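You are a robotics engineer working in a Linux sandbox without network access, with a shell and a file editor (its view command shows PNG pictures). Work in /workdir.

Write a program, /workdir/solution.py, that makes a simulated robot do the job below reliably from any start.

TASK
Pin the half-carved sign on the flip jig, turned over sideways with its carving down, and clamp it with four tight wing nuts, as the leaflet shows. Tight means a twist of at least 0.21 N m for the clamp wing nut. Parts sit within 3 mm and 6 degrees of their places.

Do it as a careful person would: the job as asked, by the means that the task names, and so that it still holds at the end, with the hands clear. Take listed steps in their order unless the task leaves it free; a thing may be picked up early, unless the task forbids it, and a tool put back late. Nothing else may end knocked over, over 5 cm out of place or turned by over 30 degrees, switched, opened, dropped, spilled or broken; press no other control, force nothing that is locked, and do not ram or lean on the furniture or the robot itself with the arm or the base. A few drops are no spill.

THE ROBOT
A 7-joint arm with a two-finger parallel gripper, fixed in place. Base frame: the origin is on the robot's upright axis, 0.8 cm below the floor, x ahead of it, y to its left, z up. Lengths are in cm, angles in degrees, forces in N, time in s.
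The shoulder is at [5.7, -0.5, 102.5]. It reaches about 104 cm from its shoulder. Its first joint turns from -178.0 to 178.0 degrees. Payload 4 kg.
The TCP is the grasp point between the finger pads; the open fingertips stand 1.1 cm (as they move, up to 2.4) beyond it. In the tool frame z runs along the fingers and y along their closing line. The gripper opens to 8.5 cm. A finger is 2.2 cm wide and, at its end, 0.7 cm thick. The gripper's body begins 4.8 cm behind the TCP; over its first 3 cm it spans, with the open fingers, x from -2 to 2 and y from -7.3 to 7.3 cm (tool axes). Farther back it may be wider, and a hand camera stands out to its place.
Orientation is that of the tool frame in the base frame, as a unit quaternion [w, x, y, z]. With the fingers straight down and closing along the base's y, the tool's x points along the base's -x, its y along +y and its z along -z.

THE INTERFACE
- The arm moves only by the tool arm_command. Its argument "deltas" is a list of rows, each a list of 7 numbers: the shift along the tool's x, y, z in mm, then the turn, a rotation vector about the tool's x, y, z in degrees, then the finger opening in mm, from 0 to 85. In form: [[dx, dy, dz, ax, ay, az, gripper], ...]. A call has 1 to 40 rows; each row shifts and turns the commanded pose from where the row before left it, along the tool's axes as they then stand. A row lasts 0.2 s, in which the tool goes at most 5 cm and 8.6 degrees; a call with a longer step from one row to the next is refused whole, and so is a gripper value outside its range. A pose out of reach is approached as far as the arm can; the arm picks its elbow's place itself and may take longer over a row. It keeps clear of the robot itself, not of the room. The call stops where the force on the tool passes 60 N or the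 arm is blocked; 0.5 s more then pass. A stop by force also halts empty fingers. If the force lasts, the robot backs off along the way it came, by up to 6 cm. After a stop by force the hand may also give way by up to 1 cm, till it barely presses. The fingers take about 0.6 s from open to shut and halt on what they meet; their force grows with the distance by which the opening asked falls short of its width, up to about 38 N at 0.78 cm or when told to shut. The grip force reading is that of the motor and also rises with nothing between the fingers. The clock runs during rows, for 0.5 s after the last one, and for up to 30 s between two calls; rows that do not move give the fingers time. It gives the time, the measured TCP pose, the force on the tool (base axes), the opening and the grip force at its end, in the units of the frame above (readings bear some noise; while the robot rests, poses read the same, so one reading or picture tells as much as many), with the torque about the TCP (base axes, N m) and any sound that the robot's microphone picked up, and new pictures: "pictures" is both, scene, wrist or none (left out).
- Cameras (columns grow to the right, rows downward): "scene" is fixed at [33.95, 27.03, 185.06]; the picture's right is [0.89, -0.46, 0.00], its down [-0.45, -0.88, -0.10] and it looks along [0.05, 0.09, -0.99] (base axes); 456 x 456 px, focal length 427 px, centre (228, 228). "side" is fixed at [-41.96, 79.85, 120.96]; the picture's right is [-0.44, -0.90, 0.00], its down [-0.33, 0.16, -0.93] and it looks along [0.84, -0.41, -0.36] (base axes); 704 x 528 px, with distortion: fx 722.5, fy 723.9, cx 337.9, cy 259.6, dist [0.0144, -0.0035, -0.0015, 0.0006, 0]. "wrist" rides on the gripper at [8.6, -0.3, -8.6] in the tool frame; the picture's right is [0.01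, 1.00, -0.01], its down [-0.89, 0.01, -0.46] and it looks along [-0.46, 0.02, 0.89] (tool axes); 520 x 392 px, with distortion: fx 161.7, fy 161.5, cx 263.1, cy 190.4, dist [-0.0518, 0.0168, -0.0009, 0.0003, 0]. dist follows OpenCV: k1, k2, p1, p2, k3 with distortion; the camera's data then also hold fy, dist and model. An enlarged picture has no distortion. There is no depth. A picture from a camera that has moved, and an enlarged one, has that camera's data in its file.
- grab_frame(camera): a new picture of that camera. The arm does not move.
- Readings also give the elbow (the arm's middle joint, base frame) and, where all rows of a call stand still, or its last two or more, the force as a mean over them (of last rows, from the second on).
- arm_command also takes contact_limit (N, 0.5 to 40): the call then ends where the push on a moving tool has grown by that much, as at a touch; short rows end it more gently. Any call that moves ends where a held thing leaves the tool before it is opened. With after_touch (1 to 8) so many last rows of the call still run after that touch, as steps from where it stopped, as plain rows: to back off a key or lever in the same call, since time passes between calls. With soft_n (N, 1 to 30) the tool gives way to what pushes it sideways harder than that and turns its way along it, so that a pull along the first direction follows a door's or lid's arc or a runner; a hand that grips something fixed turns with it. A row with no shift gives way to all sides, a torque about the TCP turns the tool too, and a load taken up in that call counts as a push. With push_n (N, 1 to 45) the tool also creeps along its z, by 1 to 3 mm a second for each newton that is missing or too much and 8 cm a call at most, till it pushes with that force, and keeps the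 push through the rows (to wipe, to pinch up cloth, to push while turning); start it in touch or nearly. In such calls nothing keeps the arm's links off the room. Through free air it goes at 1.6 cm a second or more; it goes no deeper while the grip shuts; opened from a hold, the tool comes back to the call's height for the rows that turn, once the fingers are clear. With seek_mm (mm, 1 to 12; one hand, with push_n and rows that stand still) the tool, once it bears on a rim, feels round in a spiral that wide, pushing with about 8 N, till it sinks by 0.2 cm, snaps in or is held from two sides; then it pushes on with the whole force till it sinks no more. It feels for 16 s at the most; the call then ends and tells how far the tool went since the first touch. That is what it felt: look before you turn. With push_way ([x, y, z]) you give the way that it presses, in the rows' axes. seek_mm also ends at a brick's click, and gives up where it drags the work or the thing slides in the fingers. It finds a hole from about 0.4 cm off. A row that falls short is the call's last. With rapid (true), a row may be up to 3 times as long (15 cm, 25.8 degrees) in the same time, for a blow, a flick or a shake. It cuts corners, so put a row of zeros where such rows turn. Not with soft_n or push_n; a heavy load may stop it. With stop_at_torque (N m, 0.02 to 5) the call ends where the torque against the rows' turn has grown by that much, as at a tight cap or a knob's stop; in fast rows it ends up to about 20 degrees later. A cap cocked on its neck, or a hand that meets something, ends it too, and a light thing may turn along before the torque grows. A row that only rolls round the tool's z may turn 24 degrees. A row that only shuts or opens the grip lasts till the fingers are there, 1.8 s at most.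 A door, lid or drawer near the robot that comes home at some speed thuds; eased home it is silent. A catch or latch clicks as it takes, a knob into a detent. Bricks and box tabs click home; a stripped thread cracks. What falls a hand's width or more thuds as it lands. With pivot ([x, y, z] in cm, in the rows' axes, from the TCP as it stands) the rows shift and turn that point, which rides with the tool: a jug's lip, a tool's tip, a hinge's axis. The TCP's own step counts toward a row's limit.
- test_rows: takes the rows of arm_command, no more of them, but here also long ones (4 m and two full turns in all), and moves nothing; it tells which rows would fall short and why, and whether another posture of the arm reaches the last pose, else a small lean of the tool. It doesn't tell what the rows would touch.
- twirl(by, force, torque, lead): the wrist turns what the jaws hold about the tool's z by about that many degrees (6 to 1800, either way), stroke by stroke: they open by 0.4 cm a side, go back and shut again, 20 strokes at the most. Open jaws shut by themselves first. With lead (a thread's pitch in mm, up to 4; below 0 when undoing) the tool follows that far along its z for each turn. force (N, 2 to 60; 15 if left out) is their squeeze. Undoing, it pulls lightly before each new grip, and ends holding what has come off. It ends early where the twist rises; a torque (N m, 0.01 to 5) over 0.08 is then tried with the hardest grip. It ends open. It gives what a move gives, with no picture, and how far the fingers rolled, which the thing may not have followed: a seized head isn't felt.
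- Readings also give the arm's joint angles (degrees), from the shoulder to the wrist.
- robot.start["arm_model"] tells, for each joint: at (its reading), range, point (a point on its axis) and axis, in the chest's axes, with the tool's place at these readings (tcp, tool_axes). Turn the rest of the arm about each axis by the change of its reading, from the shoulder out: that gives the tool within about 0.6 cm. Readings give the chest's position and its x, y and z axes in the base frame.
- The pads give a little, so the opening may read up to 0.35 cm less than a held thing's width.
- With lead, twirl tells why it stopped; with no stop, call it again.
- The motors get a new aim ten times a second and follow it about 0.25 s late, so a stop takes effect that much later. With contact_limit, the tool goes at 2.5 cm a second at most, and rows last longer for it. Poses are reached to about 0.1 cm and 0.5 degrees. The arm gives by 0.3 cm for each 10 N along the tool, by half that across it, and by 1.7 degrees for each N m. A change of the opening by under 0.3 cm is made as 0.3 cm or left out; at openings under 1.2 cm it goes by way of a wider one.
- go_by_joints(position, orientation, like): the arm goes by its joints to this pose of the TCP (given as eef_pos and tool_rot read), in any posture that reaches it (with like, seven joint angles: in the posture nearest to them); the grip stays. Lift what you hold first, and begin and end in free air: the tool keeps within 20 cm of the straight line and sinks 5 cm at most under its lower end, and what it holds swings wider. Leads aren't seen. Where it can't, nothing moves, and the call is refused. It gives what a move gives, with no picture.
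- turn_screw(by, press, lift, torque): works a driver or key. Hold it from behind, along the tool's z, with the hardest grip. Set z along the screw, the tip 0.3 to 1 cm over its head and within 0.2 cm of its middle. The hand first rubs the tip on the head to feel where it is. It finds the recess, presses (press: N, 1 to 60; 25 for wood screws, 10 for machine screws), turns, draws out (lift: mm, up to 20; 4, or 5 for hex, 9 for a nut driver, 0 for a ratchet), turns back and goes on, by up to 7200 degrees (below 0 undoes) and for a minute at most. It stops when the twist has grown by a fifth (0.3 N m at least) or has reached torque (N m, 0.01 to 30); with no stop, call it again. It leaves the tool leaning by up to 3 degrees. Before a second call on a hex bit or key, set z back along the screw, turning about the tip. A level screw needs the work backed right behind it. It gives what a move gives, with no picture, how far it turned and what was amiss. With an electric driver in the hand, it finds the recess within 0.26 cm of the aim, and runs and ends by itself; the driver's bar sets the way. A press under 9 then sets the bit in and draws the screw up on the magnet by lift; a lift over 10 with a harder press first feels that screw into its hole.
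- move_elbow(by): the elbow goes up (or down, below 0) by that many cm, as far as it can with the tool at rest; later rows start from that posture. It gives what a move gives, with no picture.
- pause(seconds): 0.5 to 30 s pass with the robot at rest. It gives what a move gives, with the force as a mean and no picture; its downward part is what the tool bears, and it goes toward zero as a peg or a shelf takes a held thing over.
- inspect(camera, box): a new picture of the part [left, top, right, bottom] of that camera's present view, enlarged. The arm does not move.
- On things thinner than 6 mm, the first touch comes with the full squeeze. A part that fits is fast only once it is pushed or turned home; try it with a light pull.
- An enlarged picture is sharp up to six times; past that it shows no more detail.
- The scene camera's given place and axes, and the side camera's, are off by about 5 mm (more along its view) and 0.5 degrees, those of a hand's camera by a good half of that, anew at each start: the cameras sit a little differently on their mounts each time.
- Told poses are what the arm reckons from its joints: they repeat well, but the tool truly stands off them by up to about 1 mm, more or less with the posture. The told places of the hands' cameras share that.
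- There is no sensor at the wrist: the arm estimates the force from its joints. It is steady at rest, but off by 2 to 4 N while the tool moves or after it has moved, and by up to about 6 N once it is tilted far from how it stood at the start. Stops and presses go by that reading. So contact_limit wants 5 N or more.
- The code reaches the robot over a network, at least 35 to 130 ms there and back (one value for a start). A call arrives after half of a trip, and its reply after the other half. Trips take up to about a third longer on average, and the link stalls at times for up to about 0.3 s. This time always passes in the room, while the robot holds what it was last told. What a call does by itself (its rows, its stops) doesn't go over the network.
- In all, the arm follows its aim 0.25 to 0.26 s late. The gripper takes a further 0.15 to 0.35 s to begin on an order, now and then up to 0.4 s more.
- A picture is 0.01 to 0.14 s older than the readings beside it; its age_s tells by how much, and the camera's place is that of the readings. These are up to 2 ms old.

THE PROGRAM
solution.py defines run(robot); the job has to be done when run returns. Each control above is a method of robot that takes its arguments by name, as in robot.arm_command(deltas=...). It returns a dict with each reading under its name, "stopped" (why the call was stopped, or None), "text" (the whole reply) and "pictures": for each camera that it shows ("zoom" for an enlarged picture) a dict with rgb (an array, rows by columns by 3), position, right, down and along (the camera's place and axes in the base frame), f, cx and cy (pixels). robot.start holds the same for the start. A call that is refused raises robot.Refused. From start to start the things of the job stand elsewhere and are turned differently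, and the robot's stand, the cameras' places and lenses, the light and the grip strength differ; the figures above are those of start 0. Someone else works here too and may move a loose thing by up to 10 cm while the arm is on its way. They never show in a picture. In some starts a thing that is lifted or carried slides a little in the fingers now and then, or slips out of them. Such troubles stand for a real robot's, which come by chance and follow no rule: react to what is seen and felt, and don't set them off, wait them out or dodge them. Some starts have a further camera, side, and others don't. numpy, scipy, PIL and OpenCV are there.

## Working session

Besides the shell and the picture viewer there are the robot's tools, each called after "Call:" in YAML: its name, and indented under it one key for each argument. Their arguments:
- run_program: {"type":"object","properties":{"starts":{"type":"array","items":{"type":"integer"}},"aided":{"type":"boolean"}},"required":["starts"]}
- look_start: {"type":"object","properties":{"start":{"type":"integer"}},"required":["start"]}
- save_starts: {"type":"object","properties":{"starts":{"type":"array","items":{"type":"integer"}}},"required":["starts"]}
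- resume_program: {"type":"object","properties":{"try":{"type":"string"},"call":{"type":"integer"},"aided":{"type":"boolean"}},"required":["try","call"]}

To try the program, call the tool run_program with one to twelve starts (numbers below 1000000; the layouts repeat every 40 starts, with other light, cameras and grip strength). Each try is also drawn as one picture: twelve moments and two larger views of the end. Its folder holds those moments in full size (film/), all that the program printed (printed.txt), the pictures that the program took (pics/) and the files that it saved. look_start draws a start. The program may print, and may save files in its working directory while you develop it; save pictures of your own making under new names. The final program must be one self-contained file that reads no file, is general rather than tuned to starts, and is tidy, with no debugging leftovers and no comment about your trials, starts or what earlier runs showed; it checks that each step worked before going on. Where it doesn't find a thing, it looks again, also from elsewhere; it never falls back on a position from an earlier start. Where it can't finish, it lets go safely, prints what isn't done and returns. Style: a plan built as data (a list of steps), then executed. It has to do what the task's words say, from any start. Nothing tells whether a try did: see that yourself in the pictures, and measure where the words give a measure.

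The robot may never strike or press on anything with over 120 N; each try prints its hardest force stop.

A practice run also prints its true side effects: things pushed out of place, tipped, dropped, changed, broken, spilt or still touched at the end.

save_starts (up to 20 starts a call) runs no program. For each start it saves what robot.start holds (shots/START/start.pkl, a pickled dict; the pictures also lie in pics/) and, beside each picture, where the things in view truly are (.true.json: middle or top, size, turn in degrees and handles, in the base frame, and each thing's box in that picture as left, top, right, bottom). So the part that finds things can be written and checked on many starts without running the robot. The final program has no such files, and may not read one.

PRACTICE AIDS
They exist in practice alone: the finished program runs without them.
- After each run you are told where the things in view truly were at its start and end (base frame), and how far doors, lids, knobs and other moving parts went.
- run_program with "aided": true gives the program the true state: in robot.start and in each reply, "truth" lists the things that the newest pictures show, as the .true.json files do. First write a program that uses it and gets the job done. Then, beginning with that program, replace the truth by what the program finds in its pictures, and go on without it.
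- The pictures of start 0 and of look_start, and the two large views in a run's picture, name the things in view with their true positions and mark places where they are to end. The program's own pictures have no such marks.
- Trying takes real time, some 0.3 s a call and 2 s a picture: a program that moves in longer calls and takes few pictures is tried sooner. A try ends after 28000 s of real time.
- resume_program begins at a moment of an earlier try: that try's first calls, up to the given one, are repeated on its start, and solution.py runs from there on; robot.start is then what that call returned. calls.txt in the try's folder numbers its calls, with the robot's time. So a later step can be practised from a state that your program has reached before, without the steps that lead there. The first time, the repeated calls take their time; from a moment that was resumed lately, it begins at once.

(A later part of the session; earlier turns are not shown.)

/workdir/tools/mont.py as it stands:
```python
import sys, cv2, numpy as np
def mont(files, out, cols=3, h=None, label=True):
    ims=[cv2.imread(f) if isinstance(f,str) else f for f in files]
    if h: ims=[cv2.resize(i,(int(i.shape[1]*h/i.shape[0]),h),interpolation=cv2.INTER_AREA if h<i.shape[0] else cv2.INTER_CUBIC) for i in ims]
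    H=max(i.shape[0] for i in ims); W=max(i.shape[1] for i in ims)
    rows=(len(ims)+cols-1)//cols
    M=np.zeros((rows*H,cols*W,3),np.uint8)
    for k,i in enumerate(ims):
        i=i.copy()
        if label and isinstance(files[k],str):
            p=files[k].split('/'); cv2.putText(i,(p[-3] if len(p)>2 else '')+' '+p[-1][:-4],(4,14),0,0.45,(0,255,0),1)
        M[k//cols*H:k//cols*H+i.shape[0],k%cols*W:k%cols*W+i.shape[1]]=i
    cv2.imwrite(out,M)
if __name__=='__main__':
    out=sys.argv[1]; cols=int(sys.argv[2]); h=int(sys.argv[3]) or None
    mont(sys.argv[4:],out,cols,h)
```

View /workdir/view/a.png

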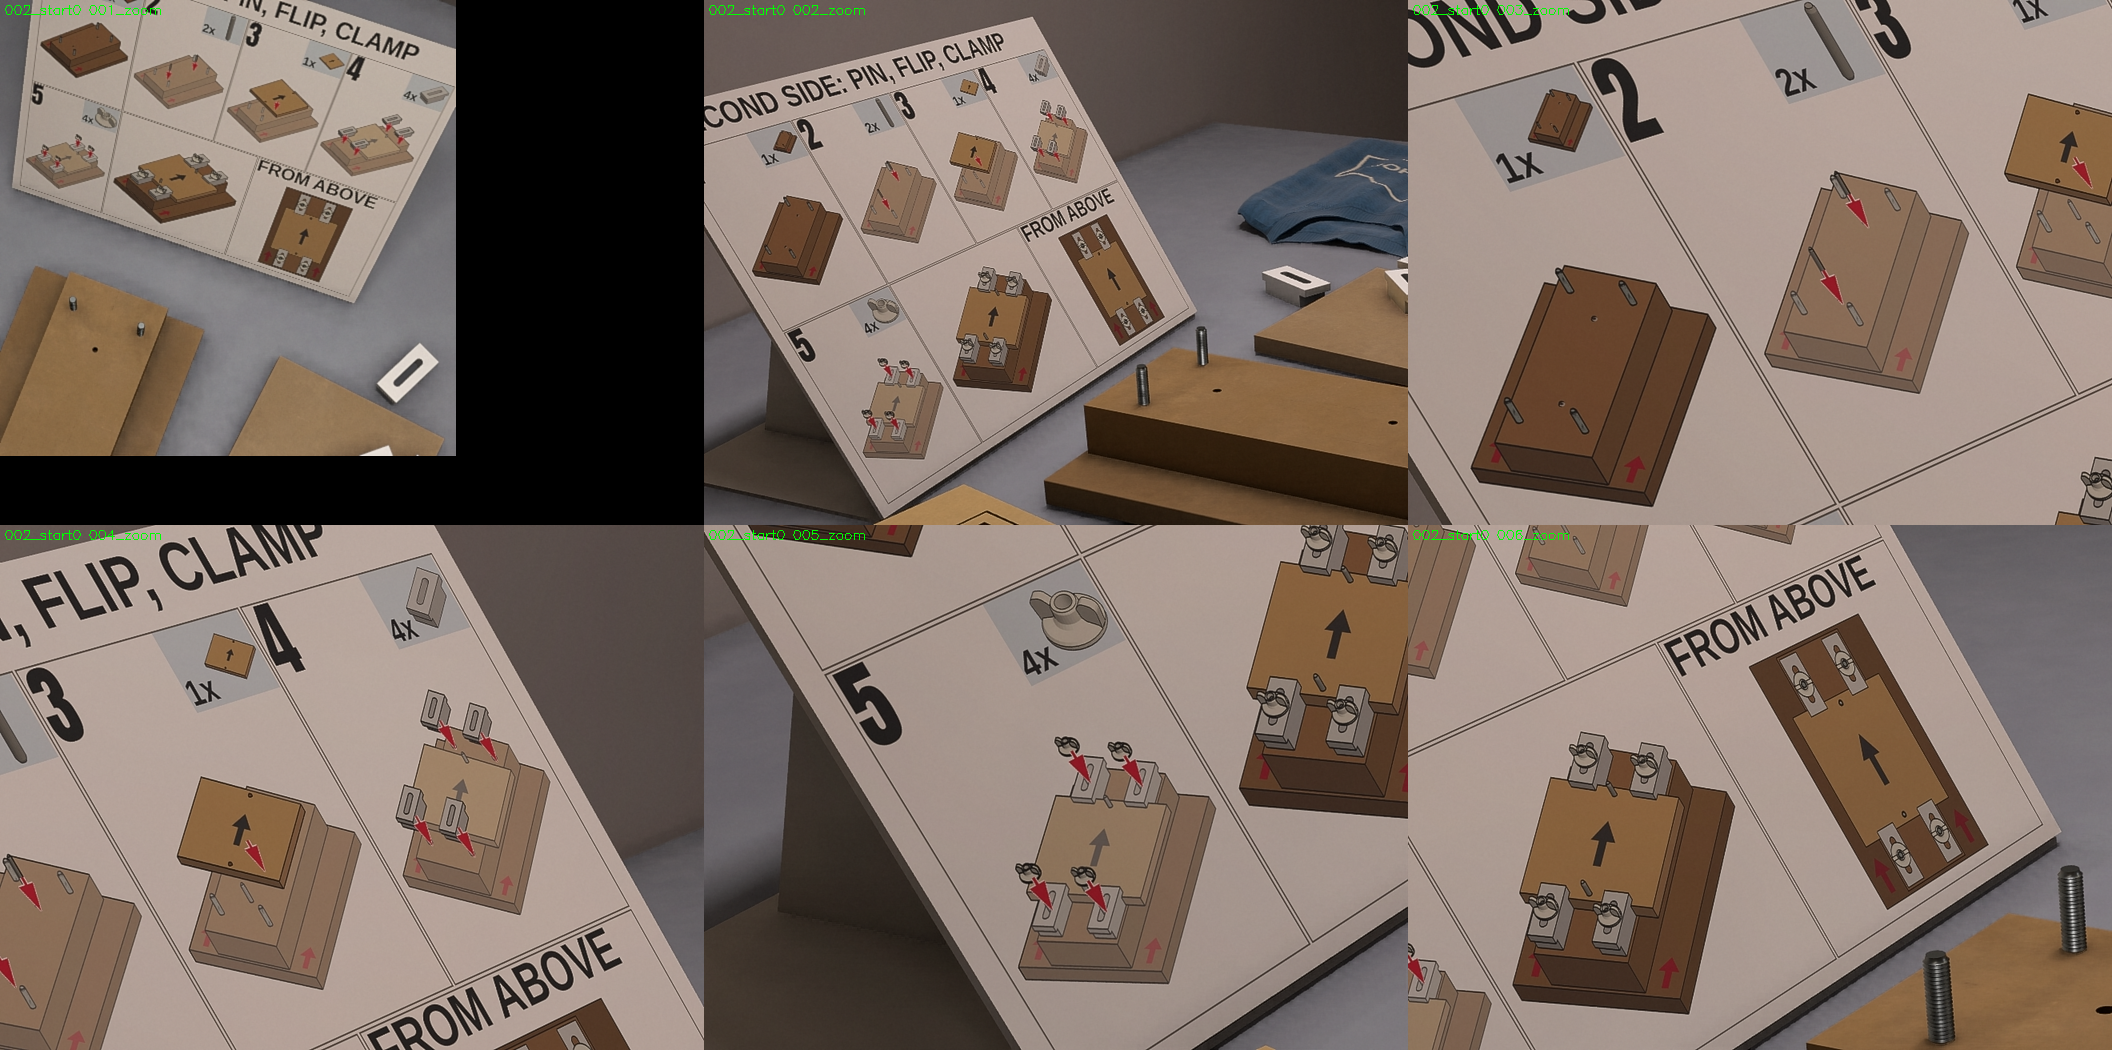

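View /workdir/view/b.png

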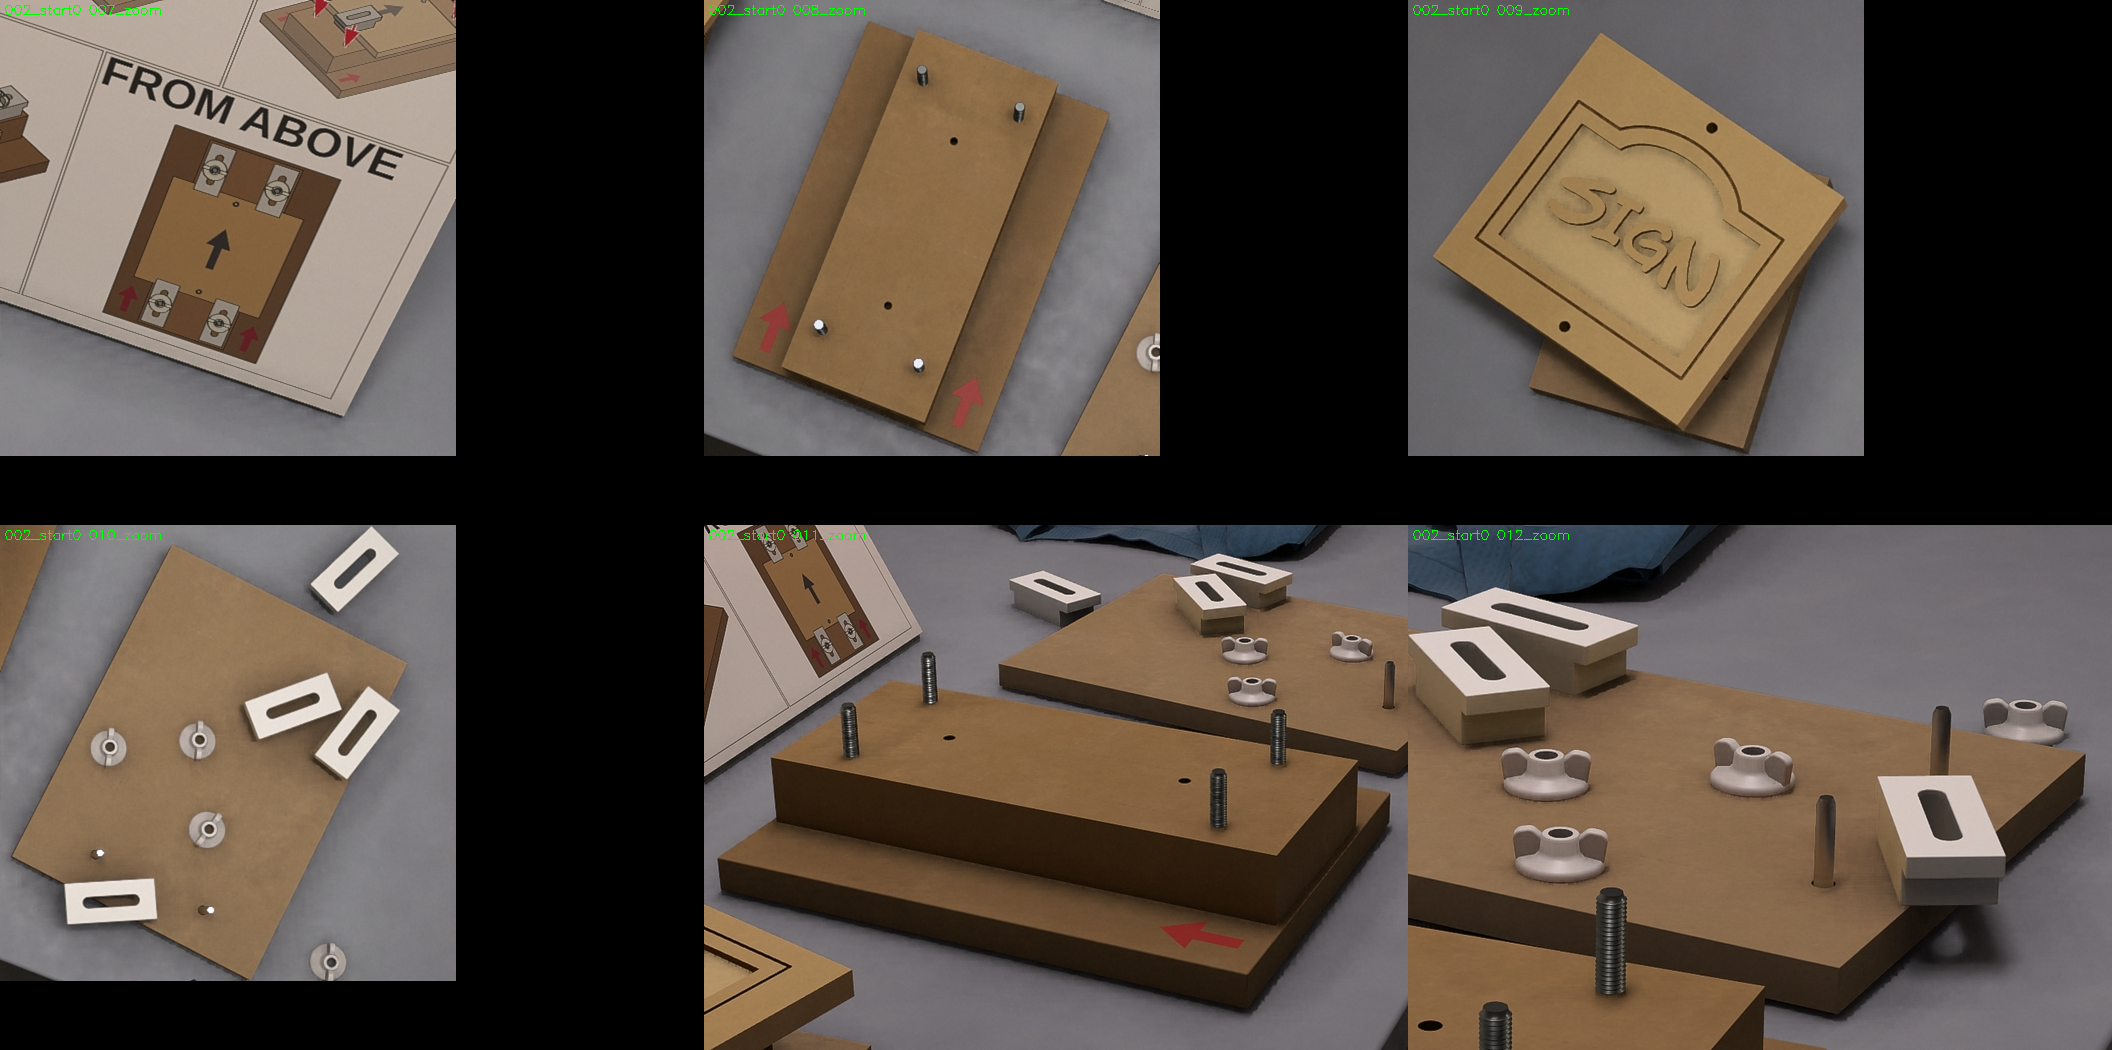

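```bash
cd /workdir; python3 tools/mont.py view/a.png 5 400 $(for i in $(seq 0 19); do echo shots/$i/pics/000_scene.png; done); python3 - <<'E'
import pickle,numpy as np
for s in range(20):
    d=pickle.load(open(f'shots/{s}/start.pkl','rb'))
    P=d['pictures']
    print(s,d['eef_pos'],d['tool_rot'],d['joint angles'],d['chest position'])
    for c in P: print('    ',c,P[c]['position'],P[c]['along'],P[c]['f'],P[c]['rgb'].shape,P[c].get('dist'))
E
```

```text
0 [43.45, 10.51, 111.61] [0.0, 0.0, 1.0, 0.0] [-30.6, 21.7, -68.5, 80.6, 20.1, 91.0, 144.0] [-0.0, -0.0, 102.48]
     scene [ 33.95  27.03 185.06] [ 0.0474  0.0923 -0.9946] 427.3 (456, 456, 3) None
     wrist [ 34.97  10.21 120.32] [ 0.4554  0.0165 -0.8901] 161.7 (392, 520, 3) [-0.0518  0.0168 -0.0009  0.0003  0.    ]
     side [-41.96  79.85 120.96] [ 0.8393 -0.4058 -0.3618] 722.5 (528, 704, 3) [ 0.0144 -0.0035 -0.0015  0.0006  0.    ]
1 [35.0, 29.76, 103.94] [-0.001, 0.0, 1.0, 0.001] [44.9, 15.5, -0.8, 89.5, 0.1, 75.0, 134.3] [0.0, 0.01, 102.47]
     scene [ 24.4   -4.13 214.95] [ 0.1021  0.2347 -0.9667] 622.2 (456, 456, 3) None
     wrist [ 27.16  29.34 112.49] [ 0.4274 -0.0376 -0.9032] 167.4 (392, 520, 3) [-0.0455  0.0089  0.0006  0.0011  0.    ]
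     side [-37.25  69.31 127.69] [ 0.7749 -0.4107 -0.4805] 631.2 (528, 704, 3) [ 0.0395 -0.0026 -0.0008  0.0002  0.    ]
2 [15.14, 39.46, 101.72] [0.0, 0.0, 1.0, 0.0] [77.2, 14.9, 0.6, 94.5, -0.2, 70.6, 103.5] [0.0, -0.01, 102.48]
     scene [ 37.12  14.22 177.5 ] [ 0.0658  0.2086 -0.9758] 465.7 (456, 456, 3) None
     wrist [  6.75  39.25 110.23] [ 0.4397 -0.0073 -0.8981] 138.1 (392, 520, 3) [ 0.0007  0.0063  0.0027 -0.0017  0.    ]
     side [ 67.67 -37.68 127.41] [-0.2672  0.8438 -0.4654] 660.6 (528, 704, 3) [ 0.0051  0.0054 -0.0017 -0.0003  0.    ]
3 [45.56, 5.84, 108.73] [-0.001, 0.001, 1.0, 0.0] [-34.1, 22.0, -62.2, 83.7, 19.4, 86.0, 152.2] [0.0, 0.0, 102.46]
     scene [ 23.99  36.13 183.53] [ 0.2557 -0.0852 -0.963 ] 520.3 (456, 456, 3) None
     wrist [ 37.77   5.98 117.  ] [ 0.4727 -0.0346 -0.8805] 170.2 (392, 520, 3) [-0.0167  0.0205  0.0009 -0.0007  0.    ]
     side [-38.24  50.   126.12] [ 0.907  -0.184  -0.3787] 710.1 (528, 704, 3) [-0.0295  0.0184 -0.0008  0.001   0.    ]
4 [45.95, -1.71, 107.36] [0.0, 0.001, 1.0, 0.0] [125.0, -44.1, 78.6, 88.9, 43.7, 98.7, 137.5] [-0.01, 0.01, 102.47]
     scene [  9.25  53.57 182.51] [ 0.2862 -0.2005 -0.9369] 425.4 (456, 456, 3) None
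     wrist [ 38.09  -1.18 116.12] [ 0.46   -0.0232 -0.8877] 151.4 (392, 520, 3) [-0.0443  0.014  -0.0005  0.0018  0.    ]
     side [ 33.74 -53.21 124.27] [ 0.1548  0.8909 -0.4271] 722.5 (528, 704, 3) [ 0.0286 -0.0092  0.0007 -0.0019  0.    ]
5 [51.44, 13.13, 99.39] [-0.001, 0.0, 1.0, 0.001] [-14.0, 33.3, -50.4, 83.2, 25.8, 75.6, 141.9] [-0.01, -0.0, 102.48]
     scene [ 10.17  20.83 176.35] [ 0.2231  0.1779 -0.9584] 463.4 (456, 456, 3) None
     wrist [ 43.11  13.31 107.81] [ 0.469   0.005  -0.8833] 168.8 (392, 520, 3) [-0.0584  0.0243 -0.0003 -0.0014  0.    ]
     side [ 26.11 -48.49 114.16] [ 0.1258  0.9372 -0.3253] 682.1 (528, 704, 3) [-0.0111  0.0163 -0.0005  0.0007  0.    ]
6 [45.84, -3.49, 103.56] [0.0, 0.0, 1.0, 0.0] [123.3, -49.8, 76.7, 94.4, 48.5, 97.2, 134.7] [-0.01, -0.0, 102.48]
     scene [ 13.29  29.62 177.98] [ 0.3191  0.009  -0.9477] 433.9 (456, 456, 3) None
     wrist [ 38.09  -3.63 112.28] [ 0.4131 -0.0602 -0.9087] 154.5 (392, 520, 3) [-0.0005  0.011  -0.0015  0.0018  0.    ]
     side [-44.87  30.61 120.08] [ 0.923   0.1655 -0.3473] 729.7 (528, 704, 3) [-0.0061 -0.006   0.0009 -0.0007  0.    ]
7 [42.7, 11.04, 110.07] [0.001, 0.001, 1.0, 0.003] [-21.6, 14.9, -49.9, 84.7, 11.2, 85.5, 151.7] [-0.01, -0.01, 102.48]
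     scene [2.6360e+01 1.5000e-01 2.1519e+02] [ 0.1882  0.1497 -0.9706] 626.4 (456, 456, 3) None
     wrist [ 35.17  11.45 118.22] [ 0.3855  0.0095 -0.9226] 170.7 (392, 520, 3) [-0.063   0.0236 -0.0002 -0.0002  0.    ]
     side [-26.28  64.95 115.93] [ 0.8287 -0.4692 -0.3051] 688.6 (528, 704, 3) [ 0.0247  0.0036 -0.0003  0.0006  0.    ]
8 [39.33, 15.65, 100.86] [0.0, 0.0, 1.0, 0.0] [-10.4, 15.4, -44.4, 100.7, 11.5, 68.6, 142.7] [-0.02, -0.02, 102.48]
     scene [ 45.96   9.59 182.4 ] [-4.000e-04  2.141e-01 -9.768e-01] 414.0 (456, 456, 3) None
     wrist [ 31.93  15.21 109.12] [ 0.3582  0.0048 -0.9336] 175.3 (392, 520, 3) [-0.0505  0.0271  0.0004 -0.0004  0.    ]
     side [ 77.05 -41.99 116.84] [-0.4039  0.8555 -0.324 ] 653.7 (528, 704, 3) [ 0.0437 -0.0178  0.0007 -0.0001  0.    ]
9 [13.71, 44.03, 105.36] [0.0, 0.0, 1.0, 0.0] [79.6, 19.2, -0.5, 81.7, 0.2, 79.1, 99.9] [-0.0, -0.01, 102.47]
     scene [ 16.6   29.92 181.42] [ 0.078   0.1461 -0.9862] 504.7 (456, 456, 3) None
     wrist [  6.13  44.28 113.44] [ 0.3558 -0.0097 -0.9346] 178.5 (392, 520, 3) [-0.0642  0.0176 -0.0002  0.0002  0.    ]
     side [-62.82  49.82 111.72] [ 0.9613 -0.0856 -0.262 ] 729.7 (528, 704, 3) [-0.0216  0.0118  0.0015  0.0008  0.    ]
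10 [21.79, 40.47, 103.43] [0.0, 0.0, 1.0, 0.0] [66.3, 18.2, -3.1, 86.7, 1.0, 75.1, 110.5] [0.01, 0.01, 102.49]
     scene [ 17.31  17.32 180.16] [ 0.1632  0.2196 -0.9618] 445.7 (456, 456, 3) None
     wrist [ 14.37  40.27 111.6 ] [ 0.4227 -0.009  -0.9062] 157.8 (392, 520, 3) [-0.0516  0.017   0.0004  0.0025  0.    ]
     side [ 67.44 -44.95 114.5 ] [-0.2574  0.9092 -0.3272] 687.6 (528, 704, 3) [ 0.0262 -0.0205 -0.0002  0.0002  0.    ]
11 [22.39, 37.05, 102.01] [0.0, 0.0, 1.0, 0.0] [64.5, 14.9, -1.8, 94.0, 0.5, 71.1, 113.6] [-0.0, -0.0, 102.46]
     scene [ 28.81   2.53 174.38] [ 0.0927  0.2754 -0.9569] 433.3 (456, 456, 3) None
     wrist [ 14.15  37.13 110.33] [ 0.4938 -0.0053 -0.8696] 251.4 (392, 520, 3) [-0.0561 -0.0076  0.0004 -0.0005  0.    ]
     side [ 53.8  -79.55 134.87] [-0.1171  0.9148 -0.3866] 722.5 (528, 704, 3) [ 0.0048  0.0028  0.0008 -0.0006  0.    ]
12 [49.37, 2.89, 108.75] [0.001, 0.001, 1.0, 0.0] [136.2, -41.3, 87.7, 80.4, 41.9, 98.6, 138.4] [-0.01, 0.01, 102.46]
     scene [ 20.92  19.02 180.69] [ 0.2835  0.0385 -0.9582] 431.6 (456, 456, 3) None
     wrist [ 40.97   2.9  117.46] [ 0.3711 -0.0247 -0.9283] 159.4 (392, 520, 3) [-0.0622  0.0113  0.0008  0.0005  0.    ]
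     side [-37.55  64.99 124.06] [ 0.7897 -0.4455 -0.4217] 722.7 (528, 704, 3) [0.0031 0.0017 0.0015 0.0016 0.    ]
13 [47.25, 26.9, 104.56] [0.0, 0.0, 1.0, 0.0] [22.3, 26.8, -17.7, 72.9, 8.0, 81.4, 140.5] [-0.01, -0.0, 102.49]
     scene [ 61.59  52.03 176.84] [-0.2386 -0.2166 -0.9467] 469.9 (456, 456, 3) None
     wrist [ 39.41  27.06 112.83] [ 0.4861  0.0676 -0.8713] 155.0 (392, 520, 3) [-0.019   0.0045  0.0004 -0.0008  0.    ]
     side [ 28.92 -51.57 120.19] [ 0.165   0.9228 -0.3482] 747.9 (528, 704, 3) [-0.0299  0.0098  0.0014  0.0012  0.    ]
14 [44.53, -11.73, 110.66] [0.0, 0.001, 1.0, 0.0] [-2.0, 12.2, 19.6, 82.0, -4.1, 86.5, -158.6] [0.01, -0.01, 102.48]
     scene [ 23.81  -1.77 178.13] [ 0.2607  0.3476 -0.9007] 473.4 (456, 456, 3) None
     wrist [ 36.34 -12.04 119.31] [ 0.4625 -0.0666 -0.8841] 173.4 (392, 520, 3) [-0.0029 -0.0055 -0.0009  0.0018  0.    ]
     side [ 70.1  -57.99 113.76] [-0.2158  0.9261 -0.3094] 663.2 (528, 704, 3) [ 0.0178 -0.0101  0.0006  0.0001  0.    ]
15 [44.06, 13.18, 105.49] [0.0, 0.0, 1.0, 0.0] [-23.8, 24.0, -62.9, 88.3, 21.5, 80.9, 139.5] [-0.02, -0.0, 102.47]
     scene [ 18.32  29.63 177.29] [ 0.2945 -0.0203 -0.9554] 461.8 (456, 456, 3) None
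     wrist [ 36.36  12.99 113.92] [ 0.4269 -0.0149 -0.9042] 152.7 (392, 520, 3) [ 0.0012  0.0111 -0.0015  0.0019  0.    ]
     side [-29.74  73.2  122.71] [ 0.799  -0.419  -0.4313] 661.0 (528, 704, 3) [ 0.0332 -0.0129  0.0014 -0.0012  0.    ]
16 [46.7, -11.48, 110.08] [0.0, 0.0, 1.0, -0.001] [6.0, 15.7, 30.2, 79.6, -7.8, 86.7, -156.3] [-0.02, 0.01, 102.48]
     scene [ 17.72  19.99 181.49] [ 0.2595 -0.0353 -0.9651] 419.5 (456, 456, 3) None
     wrist [ 38.96 -11.61 118.53] [ 0.4391 -0.004  -0.8985] 161.0 (392, 520, 3) [-0.0355  0.0171  0.0002  0.0002  0.    ]
     side [ 85.2  -46.55 126.07] [-0.4536  0.7496 -0.482 ] 604.6 (528, 704, 3) [ 0.0278  0.0199 -0.0006  0.0002  0.    ]
17 [26.14, 37.81, 107.65] [0.0, 0.0, 1.0, 0.001] [59.3, 16.2, -3.4, 81.7, 0.9, 82.1, 117.3] [-0.01, -0.02, 102.48]
     scene [ 19.07 -20.35 209.92] [ 0.176   0.3007 -0.9373] 626.4 (456, 456, 3) None
     wrist [ 18.54  38.38 115.85] [ 0.4488 -0.0393 -0.8928] 162.6 (392, 520, 3) [-0.0076  0.0163 -0.0011 -0.0019  0.    ]
     side [ 61.07 -59.04 116.95] [-0.1376  0.932  -0.3355] 715.3 (528, 704, 3) [ 0.0454 -0.0117  0.0004 -0.001   0.    ]
18 [50.11, 15.96, 100.16] [0.001, 0.001, 1.0, -0.001] [-6.8, 30.0, -43.2, 83.3, 20.9, 74.8, 142.0] [-0.0, 0.0, 102.51]
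     scene [ 13.24  40.2  183.57] [ 0.2186 -0.032  -0.9753] 440.9 (456, 456, 3) None
     wrist [ 41.77  16.51 108.67] [ 0.4718 -0.0057 -0.8816] 174.1 (392, 520, 3) [-0.0667  0.0272 -0.0002 -0.0019  0.    ]
     side [-72.73  94.05 135.33] [ 0.8336 -0.3979 -0.3831] 715.3 (528, 704, 3) [ 0.0413 -0.0163  0.0009 -0.0005  0.    ]
19 [48.04, 25.4, 104.1] [0.0, 0.0, 1.0, 0.0] [19.1, 27.0, -19.8, 73.8, 8.9, 80.6, 141.7] [-0.0, 0.01, 102.46]
     scene [ -6.64  40.58 172.71] [ 0.3447 -0.0166 -0.9386] 409.9 (456, 456, 3) None
     wrist [ 40.25  25.59 112.65] [ 0.4153 -0.0479 -0.9084] 212.9 (392, 520, 3) [-0.0361 -0.0041  0.0008 -0.0009  0.    ]
     side [ 67.11 -33.67 121.51] [-0.4152  0.7837 -0.462 ] 711.2 (528, 704, 3) [ 0.0068  0.0089  0.0008 -0.0014  0.    ]
```

View /workdir/view/a.png

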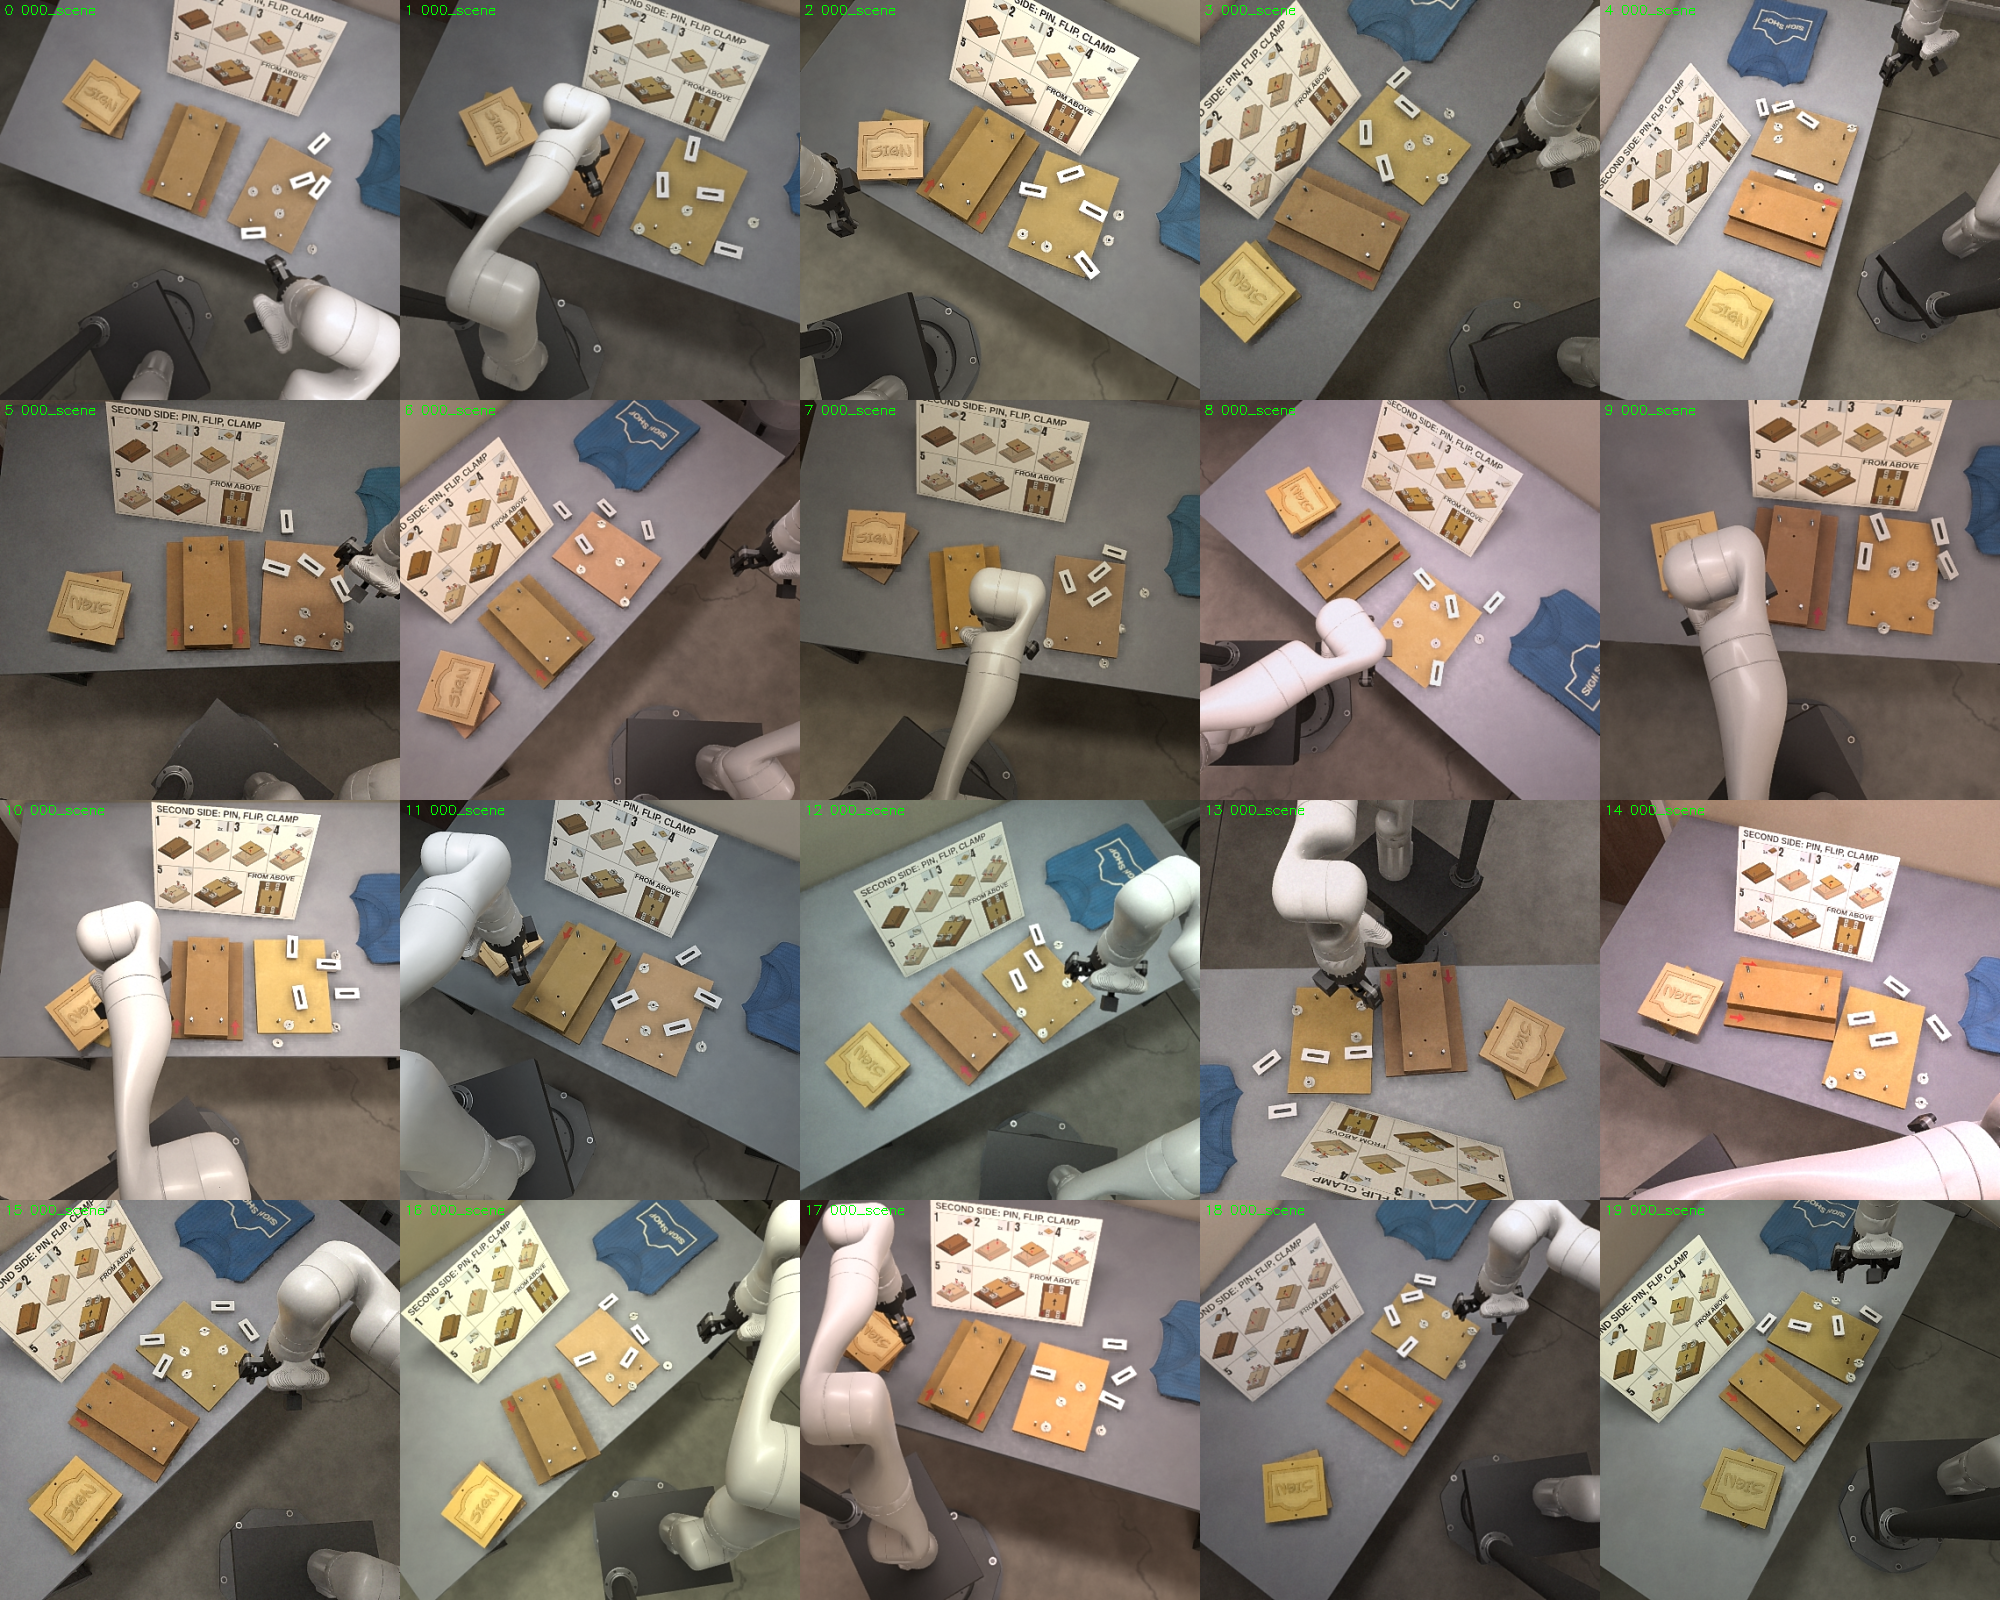

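Call:
save_starts:
  starts: [40,41,42,43,44,45,46,47,48,49,50,51,52,53,54,55,56,57,58,59]

```text
shots/40: start.pkl, pics/000_scene.true.json, pics/000_wrist.true.json, pics/000_side.true.json
shots/41: start.pkl, pics/000_scene.true.json, pics/000_wrist.true.json, pics/000_side.true.json
shots/42: start.pkl, pics/000_scene.true.json, pics/000_wrist.true.json, pics/000_side.true.json
shots/43: start.pkl, pics/000_scene.true.json, pics/000_wrist.true.json, pics/000_side.true.json
shots/44: start.pkl, pics/000_scene.true.json, pics/000_wrist.true.json, pics/000_side.true.json
shots/45: start.pkl, pics/000_scene.true.json, pics/000_wrist.true.json, pics/000_side.true.json
shots/46: start.pkl, pics/000_scene.true.json, pics/000_wrist.true.json, pics/000_side.true.json
shots/47: start.pkl, pics/000_scene.true.json, pics/000_wrist.true.json, pics/000_side.true.json
shots/48: start.pkl, pics/000_scene.true.json, pics/000_wrist.true.json, pics/000_side.true.json
shots/49: start.pkl, pics/000_scene.true.json, pics/000_wrist.true.json, pics/000_side.true.json
shots/50: start.pkl, pics/000_scene.true.json, pics/000_wrist.true.json, pics/000_side.true.json
shots/51: start.pkl, pics/000_scene.true.json, pics/000_wrist.true.json, pics/000_side.true.json
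shots/52: start.pkl, pics/000_scene.true.json, pics/000_wrist.true.json, pics/000_side.true.json
shots/53: start.pkl, pics/000_scene.true.json, pics/000_wrist.true.json, pics/000_side.true.json
shots/54: start.pkl, pics/000_scene.true.json, pics/000_wrist.true.json, pics/000_side.true.json
shots/55: start.pkl, pics/000_scene.true.json, pics/000_wrist.true.json, pics/000_side.true.json
shots/56: start.pkl, pics/000_scene.true.json, pics/000_wrist.true.json, pics/000_side.true.json
shots/57: start.pkl, pics/000_scene.true.json, pics/000_wrist.true.json, pics/000_side.true.json
shots/58: start.pkl, pics/000_scene.true.json, pics/000_wrist.true.json, pics/000_side.true.json
shots/59: start.pkl, pics/000_scene.true.json, pics/000_wrist.true.json, pics/000_side.true.json
```

```bash
cd /workdir; cat > tools/truth.py <<'E'
import json,glob,numpy as np
def truth(s):
    out=[]
    for f in sorted(glob.glob(f'/workdir/shots/{s}/pics/*.true.json')):
        for th in json.load(open(f))['things']:
            if not any(o['name']==th['name'] and o['centre']==th['centre'] for o in out): out.append(th)
    return out
def brief(s):
    T=truth(s); g=lambda n:[t for t in T if t['name']==n]
    j=g('flip jig')[0]; sg=g('half-carved sign')
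    sg=sg[0] if sg else dict(centre=None,yaw=0,tilt=0)
    b=g('batten board'); l=g('leaflet'); cb=g('clamp board')
    return f"{s} jig {j['centre'][:2]} {j['yaw']:.0f} s={j['size'][1]/28:.3f} z={j['foot_top_z'][0]} sign {sg['centre']} {sg['yaw']:.0f} t{sg['tilt']} bat {(b[0]['centre'][:2],b[0]['size'],b[0]['yaw']) if b else ''} leaf {(l[0]['centre'][:2],l[0]['yaw']) if l else ''} pins {[t['tilt'] for t in g('dowel pin')]} cl {[t['tilt'] for t in g('toe clamp')]} nut {[t['tilt'] for t in g('clamp wing nut')]}"
if __name__=='__main__':
    import sys
    for s in sys.argv[1:]: print(brief(s))
E
python3 tools/truth.py $(for i in $(seq 0 19); do echo $i $((i+40)); done)
```

```text
0 jig [41.7, 48.5] -49 s=1.036 z=74.8 sign [27.2, 75.4, 81.0] -62 t0 bat  leaf  pins [0, 0] cl [0, 0, 0, 0] nut [0, 0, 0, 0]
40 jig [41.7, 48.5] -49 s=1.036 z=74.8 sign [27.2, 75.4, 81.0] -62 t0 bat  leaf  pins [0, 0] cl [0, 0, 0, 0] nut [0, 0, 0, 0]
1 jig [38.2, 37.7] -49 s=1.046 z=74.5 sign [21.7, 57.2, 80.7] -86 t0 bat ([21.8, 59.8], [13.3, 16.0, 5.6], -40.0) leaf ([68.2, 52.4], -47.0) pins [0, 0] cl [0, 0, 0, 0] nut [0, 0, 0, 0]
41 jig [38.2, 37.7] -49 s=1.046 z=74.5 sign [21.7, 57.2, 80.7] -86 t0 bat ([21.8, 59.8], [13.3, 16.0, 5.6], -40.0) leaf  pins [0, 0] cl [0, 0, 0, 0] nut [0, 0, 0, 0]
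2 jig [42.6, 46.7] -50 s=1.018 z=74.0 sign [22.7, 56.4, 80.1] -16 t0 bat ([23.3, 59.0], [12.6, 18.3, 5.5], -35.0) leaf  pins [0, 0] cl [0, 0, 0, 0] nut [0, 0, 0, 0]
42 jig [42.6, 46.7] -50 s=1.018 z=74.0 sign [22.7, 56.4, 80.1] -16 t0 bat ([23.3, 59.0], [12.6, 18.3, 5.5], -35.0) leaf  pins [0, 0] cl [0, 0, 0, 0] nut [0, 0, 0, 0]
3 jig [52.3, 42.4] -44 s=1.021 z=73.8 sign [43.8, 66.0, 79.7] 29 t0 bat  leaf  pins [0, 0] cl [0, 0, 0, 0] nut [0, 0, 0, 0]
43 jig [52.3, 42.4] -44 s=1.021 z=73.8 sign [43.8, 66.0, 79.7] 29 t0 bat  leaf  pins [0, 0] cl [0, 0, 0, 0] nut [0, 0, 0, 0]
4 jig [41.4, 38.4] -54 s=1.079 z=74.9 sign [26.0, 65.4, 81.0] -152 t0 bat  leaf  pins [0, 0] cl [90, 0, 5, 0] nut [180, 0, 0, 0]
44 jig [41.4, 38.4] -54 s=1.079 z=74.9 sign [26.0, 65.4, 81.0] -152 t0 bat  leaf  pins [0, 0] cl [90, 0, 5, 0] nut [61, 0, 0, 0]
5 jig [35.7, 40.3] -50 s=1.064 z=73.1 sign [13.4, 59.7, 79.9] 117 t0 bat  leaf  pins [0, 0] cl [0, 0, 0, 0] nut [0, 0, 0, 0]
45 jig [35.7, 40.3] -50 s=1.064 z=73.1 sign [13.4, 59.7, 79.9] 117 t0 bat  leaf  pins [0, 0] cl [0, 0, 0, 0] nut [0, 0, 0, 0]
6 jig [39.0, 47.4] -43 s=0.968 z=73.3 sign [22.0, 64.7, 80.0] -12 t0 bat  leaf  pins [0, 0] cl [0, 0, 0, 0] nut [0, 0, 0, 0]
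46 jig [39.0, 47.4] -43 s=0.968 z=73.3 sign [22.0, 64.7, 80.0] -12 t0 bat  leaf  pins [0, 0] cl [0, 0, 0, 0] nut [0, 0, 0, 0]
7 jig [50.3, 28.3] -46 s=0.943 z=73.4 sign [46.6, 56.6, 79.7] -55 t0 bat  leaf  pins [0, 0] cl [0, 0, 0, 0] nut [0, 0, 60, 0]
47 jig [50.3, 28.3] -46 s=0.943 z=73.4 sign [46.6, 56.6, 79.7] -55 t0 bat  leaf  pins [0, 0] cl [0, 0, 0, 0] nut [0, 0, 83, 0]
8 jig [31.9, 45.9] 130 s=1.029 z=74.9 sign [16.2, 63.6, 81.0] 123 t0 bat  leaf  pins [0, 0] cl [0, 0, 0, 0] nut [0, 0, 0, 0]
48 jig [31.9, 45.9] 130 s=1.029 z=74.9 sign [16.1, 63.6, 81.0] 123 t0 bat  leaf  pins [0, 0] cl [0, 0, 0, 0] nut [0, 0, 0, 0]
9 jig [26.3, 54.1] -35 s=1.025 z=73.5 sign [6.5, 68.0, 79.7] -105 t0 bat ([5.3, 67.8], [13.4, 17.2, 5.6], -16.0) leaf  pins [0, 0] cl [0, 23, 0, 0] nut [0, 0, 0, 0]
49 jig [26.3, 54.1] -35 s=1.025 z=73.5 sign [6.4, 68.0, 79.7] -105 t0 bat ([5.2, 67.8], [13.4, 17.2, 5.6], -16.0) leaf  pins [0, 0] cl [0, 22, 0, 0] nut [0, 0, 0, 0]
10 jig [38.1, 41.7] -39 s=1.021 z=73.6 sign [8.3, 55.2, 79.7] -176 t0 bat ([10.5, 54.8], [12.9, 17.7, 5.4], -56.0) leaf  pins [0, 0] cl [0, 0, 0, 0] nut [154, 0, 0, 0]
50 jig [38.1, 41.7] -39 s=1.021 z=73.6 sign [8.3, 55.2, 79.7] -176 t0 bat ([10.5, 54.8], [12.9, 17.7, 5.4], -56.0) leaf  pins [0, 0] cl [0, 0, 0, 0] nut [58, 0, 0, 0]
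11 jig [32.5, 38.5] 133 s=1.046 z=74.1 sign [17.8, 54.7, 80.3] -69 t0 bat ([16.3, 56.1], [13.3, 16.5, 5.5], -44.0) leaf  pins [0, 0] cl [0, 0, 0, 0] nut [0, 0, 0, 0]
51 jig [32.5, 38.5] 133 s=1.046 z=74.1 sign [17.8, 54.7, 80.3] -69 t0 bat  leaf  pins [0, 0] cl [0, 0, 0, 0] nut [0, 0, 0, 0]
12 jig [43.9, 33.7] -37 s=1.032 z=73.1 sign [28.8, 55.5, 79.5] 54 t0 bat  leaf  pins [0, 0] cl [0, 0, 0, 0] nut [0, 0, 0, 0]
52 jig [43.9, 33.8] -37 s=1.032 z=73.1 sign [28.8, 55.5, 79.5] 54 t0 bat ([28.8, 57.6], [12.9, 18.0, 5.8], -37.0) leaf  pins [0, 0] cl [0, 0, 0, 90] nut [0, 0, 0, 0]
13 jig [35.6, 36.2] -44 s=1.007 z=73.2 sign [25.1, 58.6, 79.4] 12 t0 bat  leaf ([64.7, 56.5], -63.0) pins [0, 0] cl [0, 0, 0, 0] nut [0, 0, 0, 0]
53 jig [35.6, 36.2] -44 s=1.007 z=73.2 sign [25.1, 58.6, 79.4] 12 t0 bat ([25.5, 61.5], [13.9, 18.0, 5.7], -27.0) leaf ([64.7, 56.5], -63.0) pins [0, 0] cl [0, 0, 0, 0] nut [0, 0, 0, 0]
14 jig [51.2, 39.6] -136 s=1.057 z=74.7 sign [28.3, 53.8, 80.7] 123 t0 bat  leaf  pins [0, 0] cl [0, 0, 0, 0] nut [0, 0, 0, 0]
54 jig [51.2, 39.6] -136 s=1.057 z=74.7 sign [28.3, 53.8, 80.7] 123 t0 bat  leaf  pins [0, 0] cl [0, 0, 0, 0] nut [0, 0, 0, 0]
15 jig [44.9, 44.7] 143 s=0.993 z=74.3 sign [25.0, 57.8, 80.2] -42 t0 bat  leaf  pins [0, 0] cl [0, 0, 0, 0] nut [0, 0, 0, 0]
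55 jig [44.9, 44.7] 143 s=0.993 z=74.3 sign [25.0, 57.8, 80.2] -42 t0 bat  leaf  pins [0, 0] cl [0, 0, 0, 0] nut [0, 0, 0, 0]
16 jig [39.3, 31.3] 109 s=0.982 z=73.5 sign [19.9, 50.6, 80.0] -43 t0 bat  leaf  pins [0, 0] cl [0, 0, 5, 0] nut [0, 0, 180, 0]
56 jig [39.3, 31.3] 109 s=0.982 z=73.5 sign [19.9, 50.6, 80.0] -43 t0 bat  leaf  pins [0, 0] cl [0, 0, 5, 0] nut [0, 0, 154, 0]
17 jig [39.0, 32.7] -56 s=0.954 z=73.5 sign [21.0, 52.9, 79.4] 108 t0 bat ([22.2, 55.2], [13.5, 16.6, 5.3], -51.0) leaf  pins [0, 0] cl [0, 0, 0, 5] nut [0, 0, 0, 0]
57 jig [39.0, 32.7] -56 s=0.954 z=73.5 sign [21.0, 52.9, 79.4] 108 t0 bat ([22.2, 55.2], [13.5, 16.6, 5.3], -51.0) leaf  pins [0, 0] cl [0, 0, 0, 5] nut [0, 0, 0, 0]
18 jig [38.0, 41.4] -43 s=0.971 z=74.2 sign [17.0, 67.1, 80.9] 90 t0 bat  leaf  pins [0, 0] cl [0, 0, 0, 0] nut [0, 0, 0, 0]
58 jig [38.0, 41.4] -43 s=0.971 z=74.2 sign [17.0, 67.1, 80.9] 90 t0 bat  leaf  pins [0, 0] cl [0, 0, 0, 0] nut [0, 0, 0, 0]
19 jig [28.9, 46.0] 137 s=1.036 z=73.6 sign [4.8, 55.2, 80.4] 71 t0 bat  leaf  pins [0, 0] cl [0, 0, 0, 0] nut [0, 0, 0, 0]
59 jig [28.9, 46.0] 137 s=1.036 z=73.6 sign [4.8, 55.2, 80.4] 71 t0 bat  leaf  pins [0, 0] cl [0, 0, 0, 0] nut [0, 0, 0, 0]
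```

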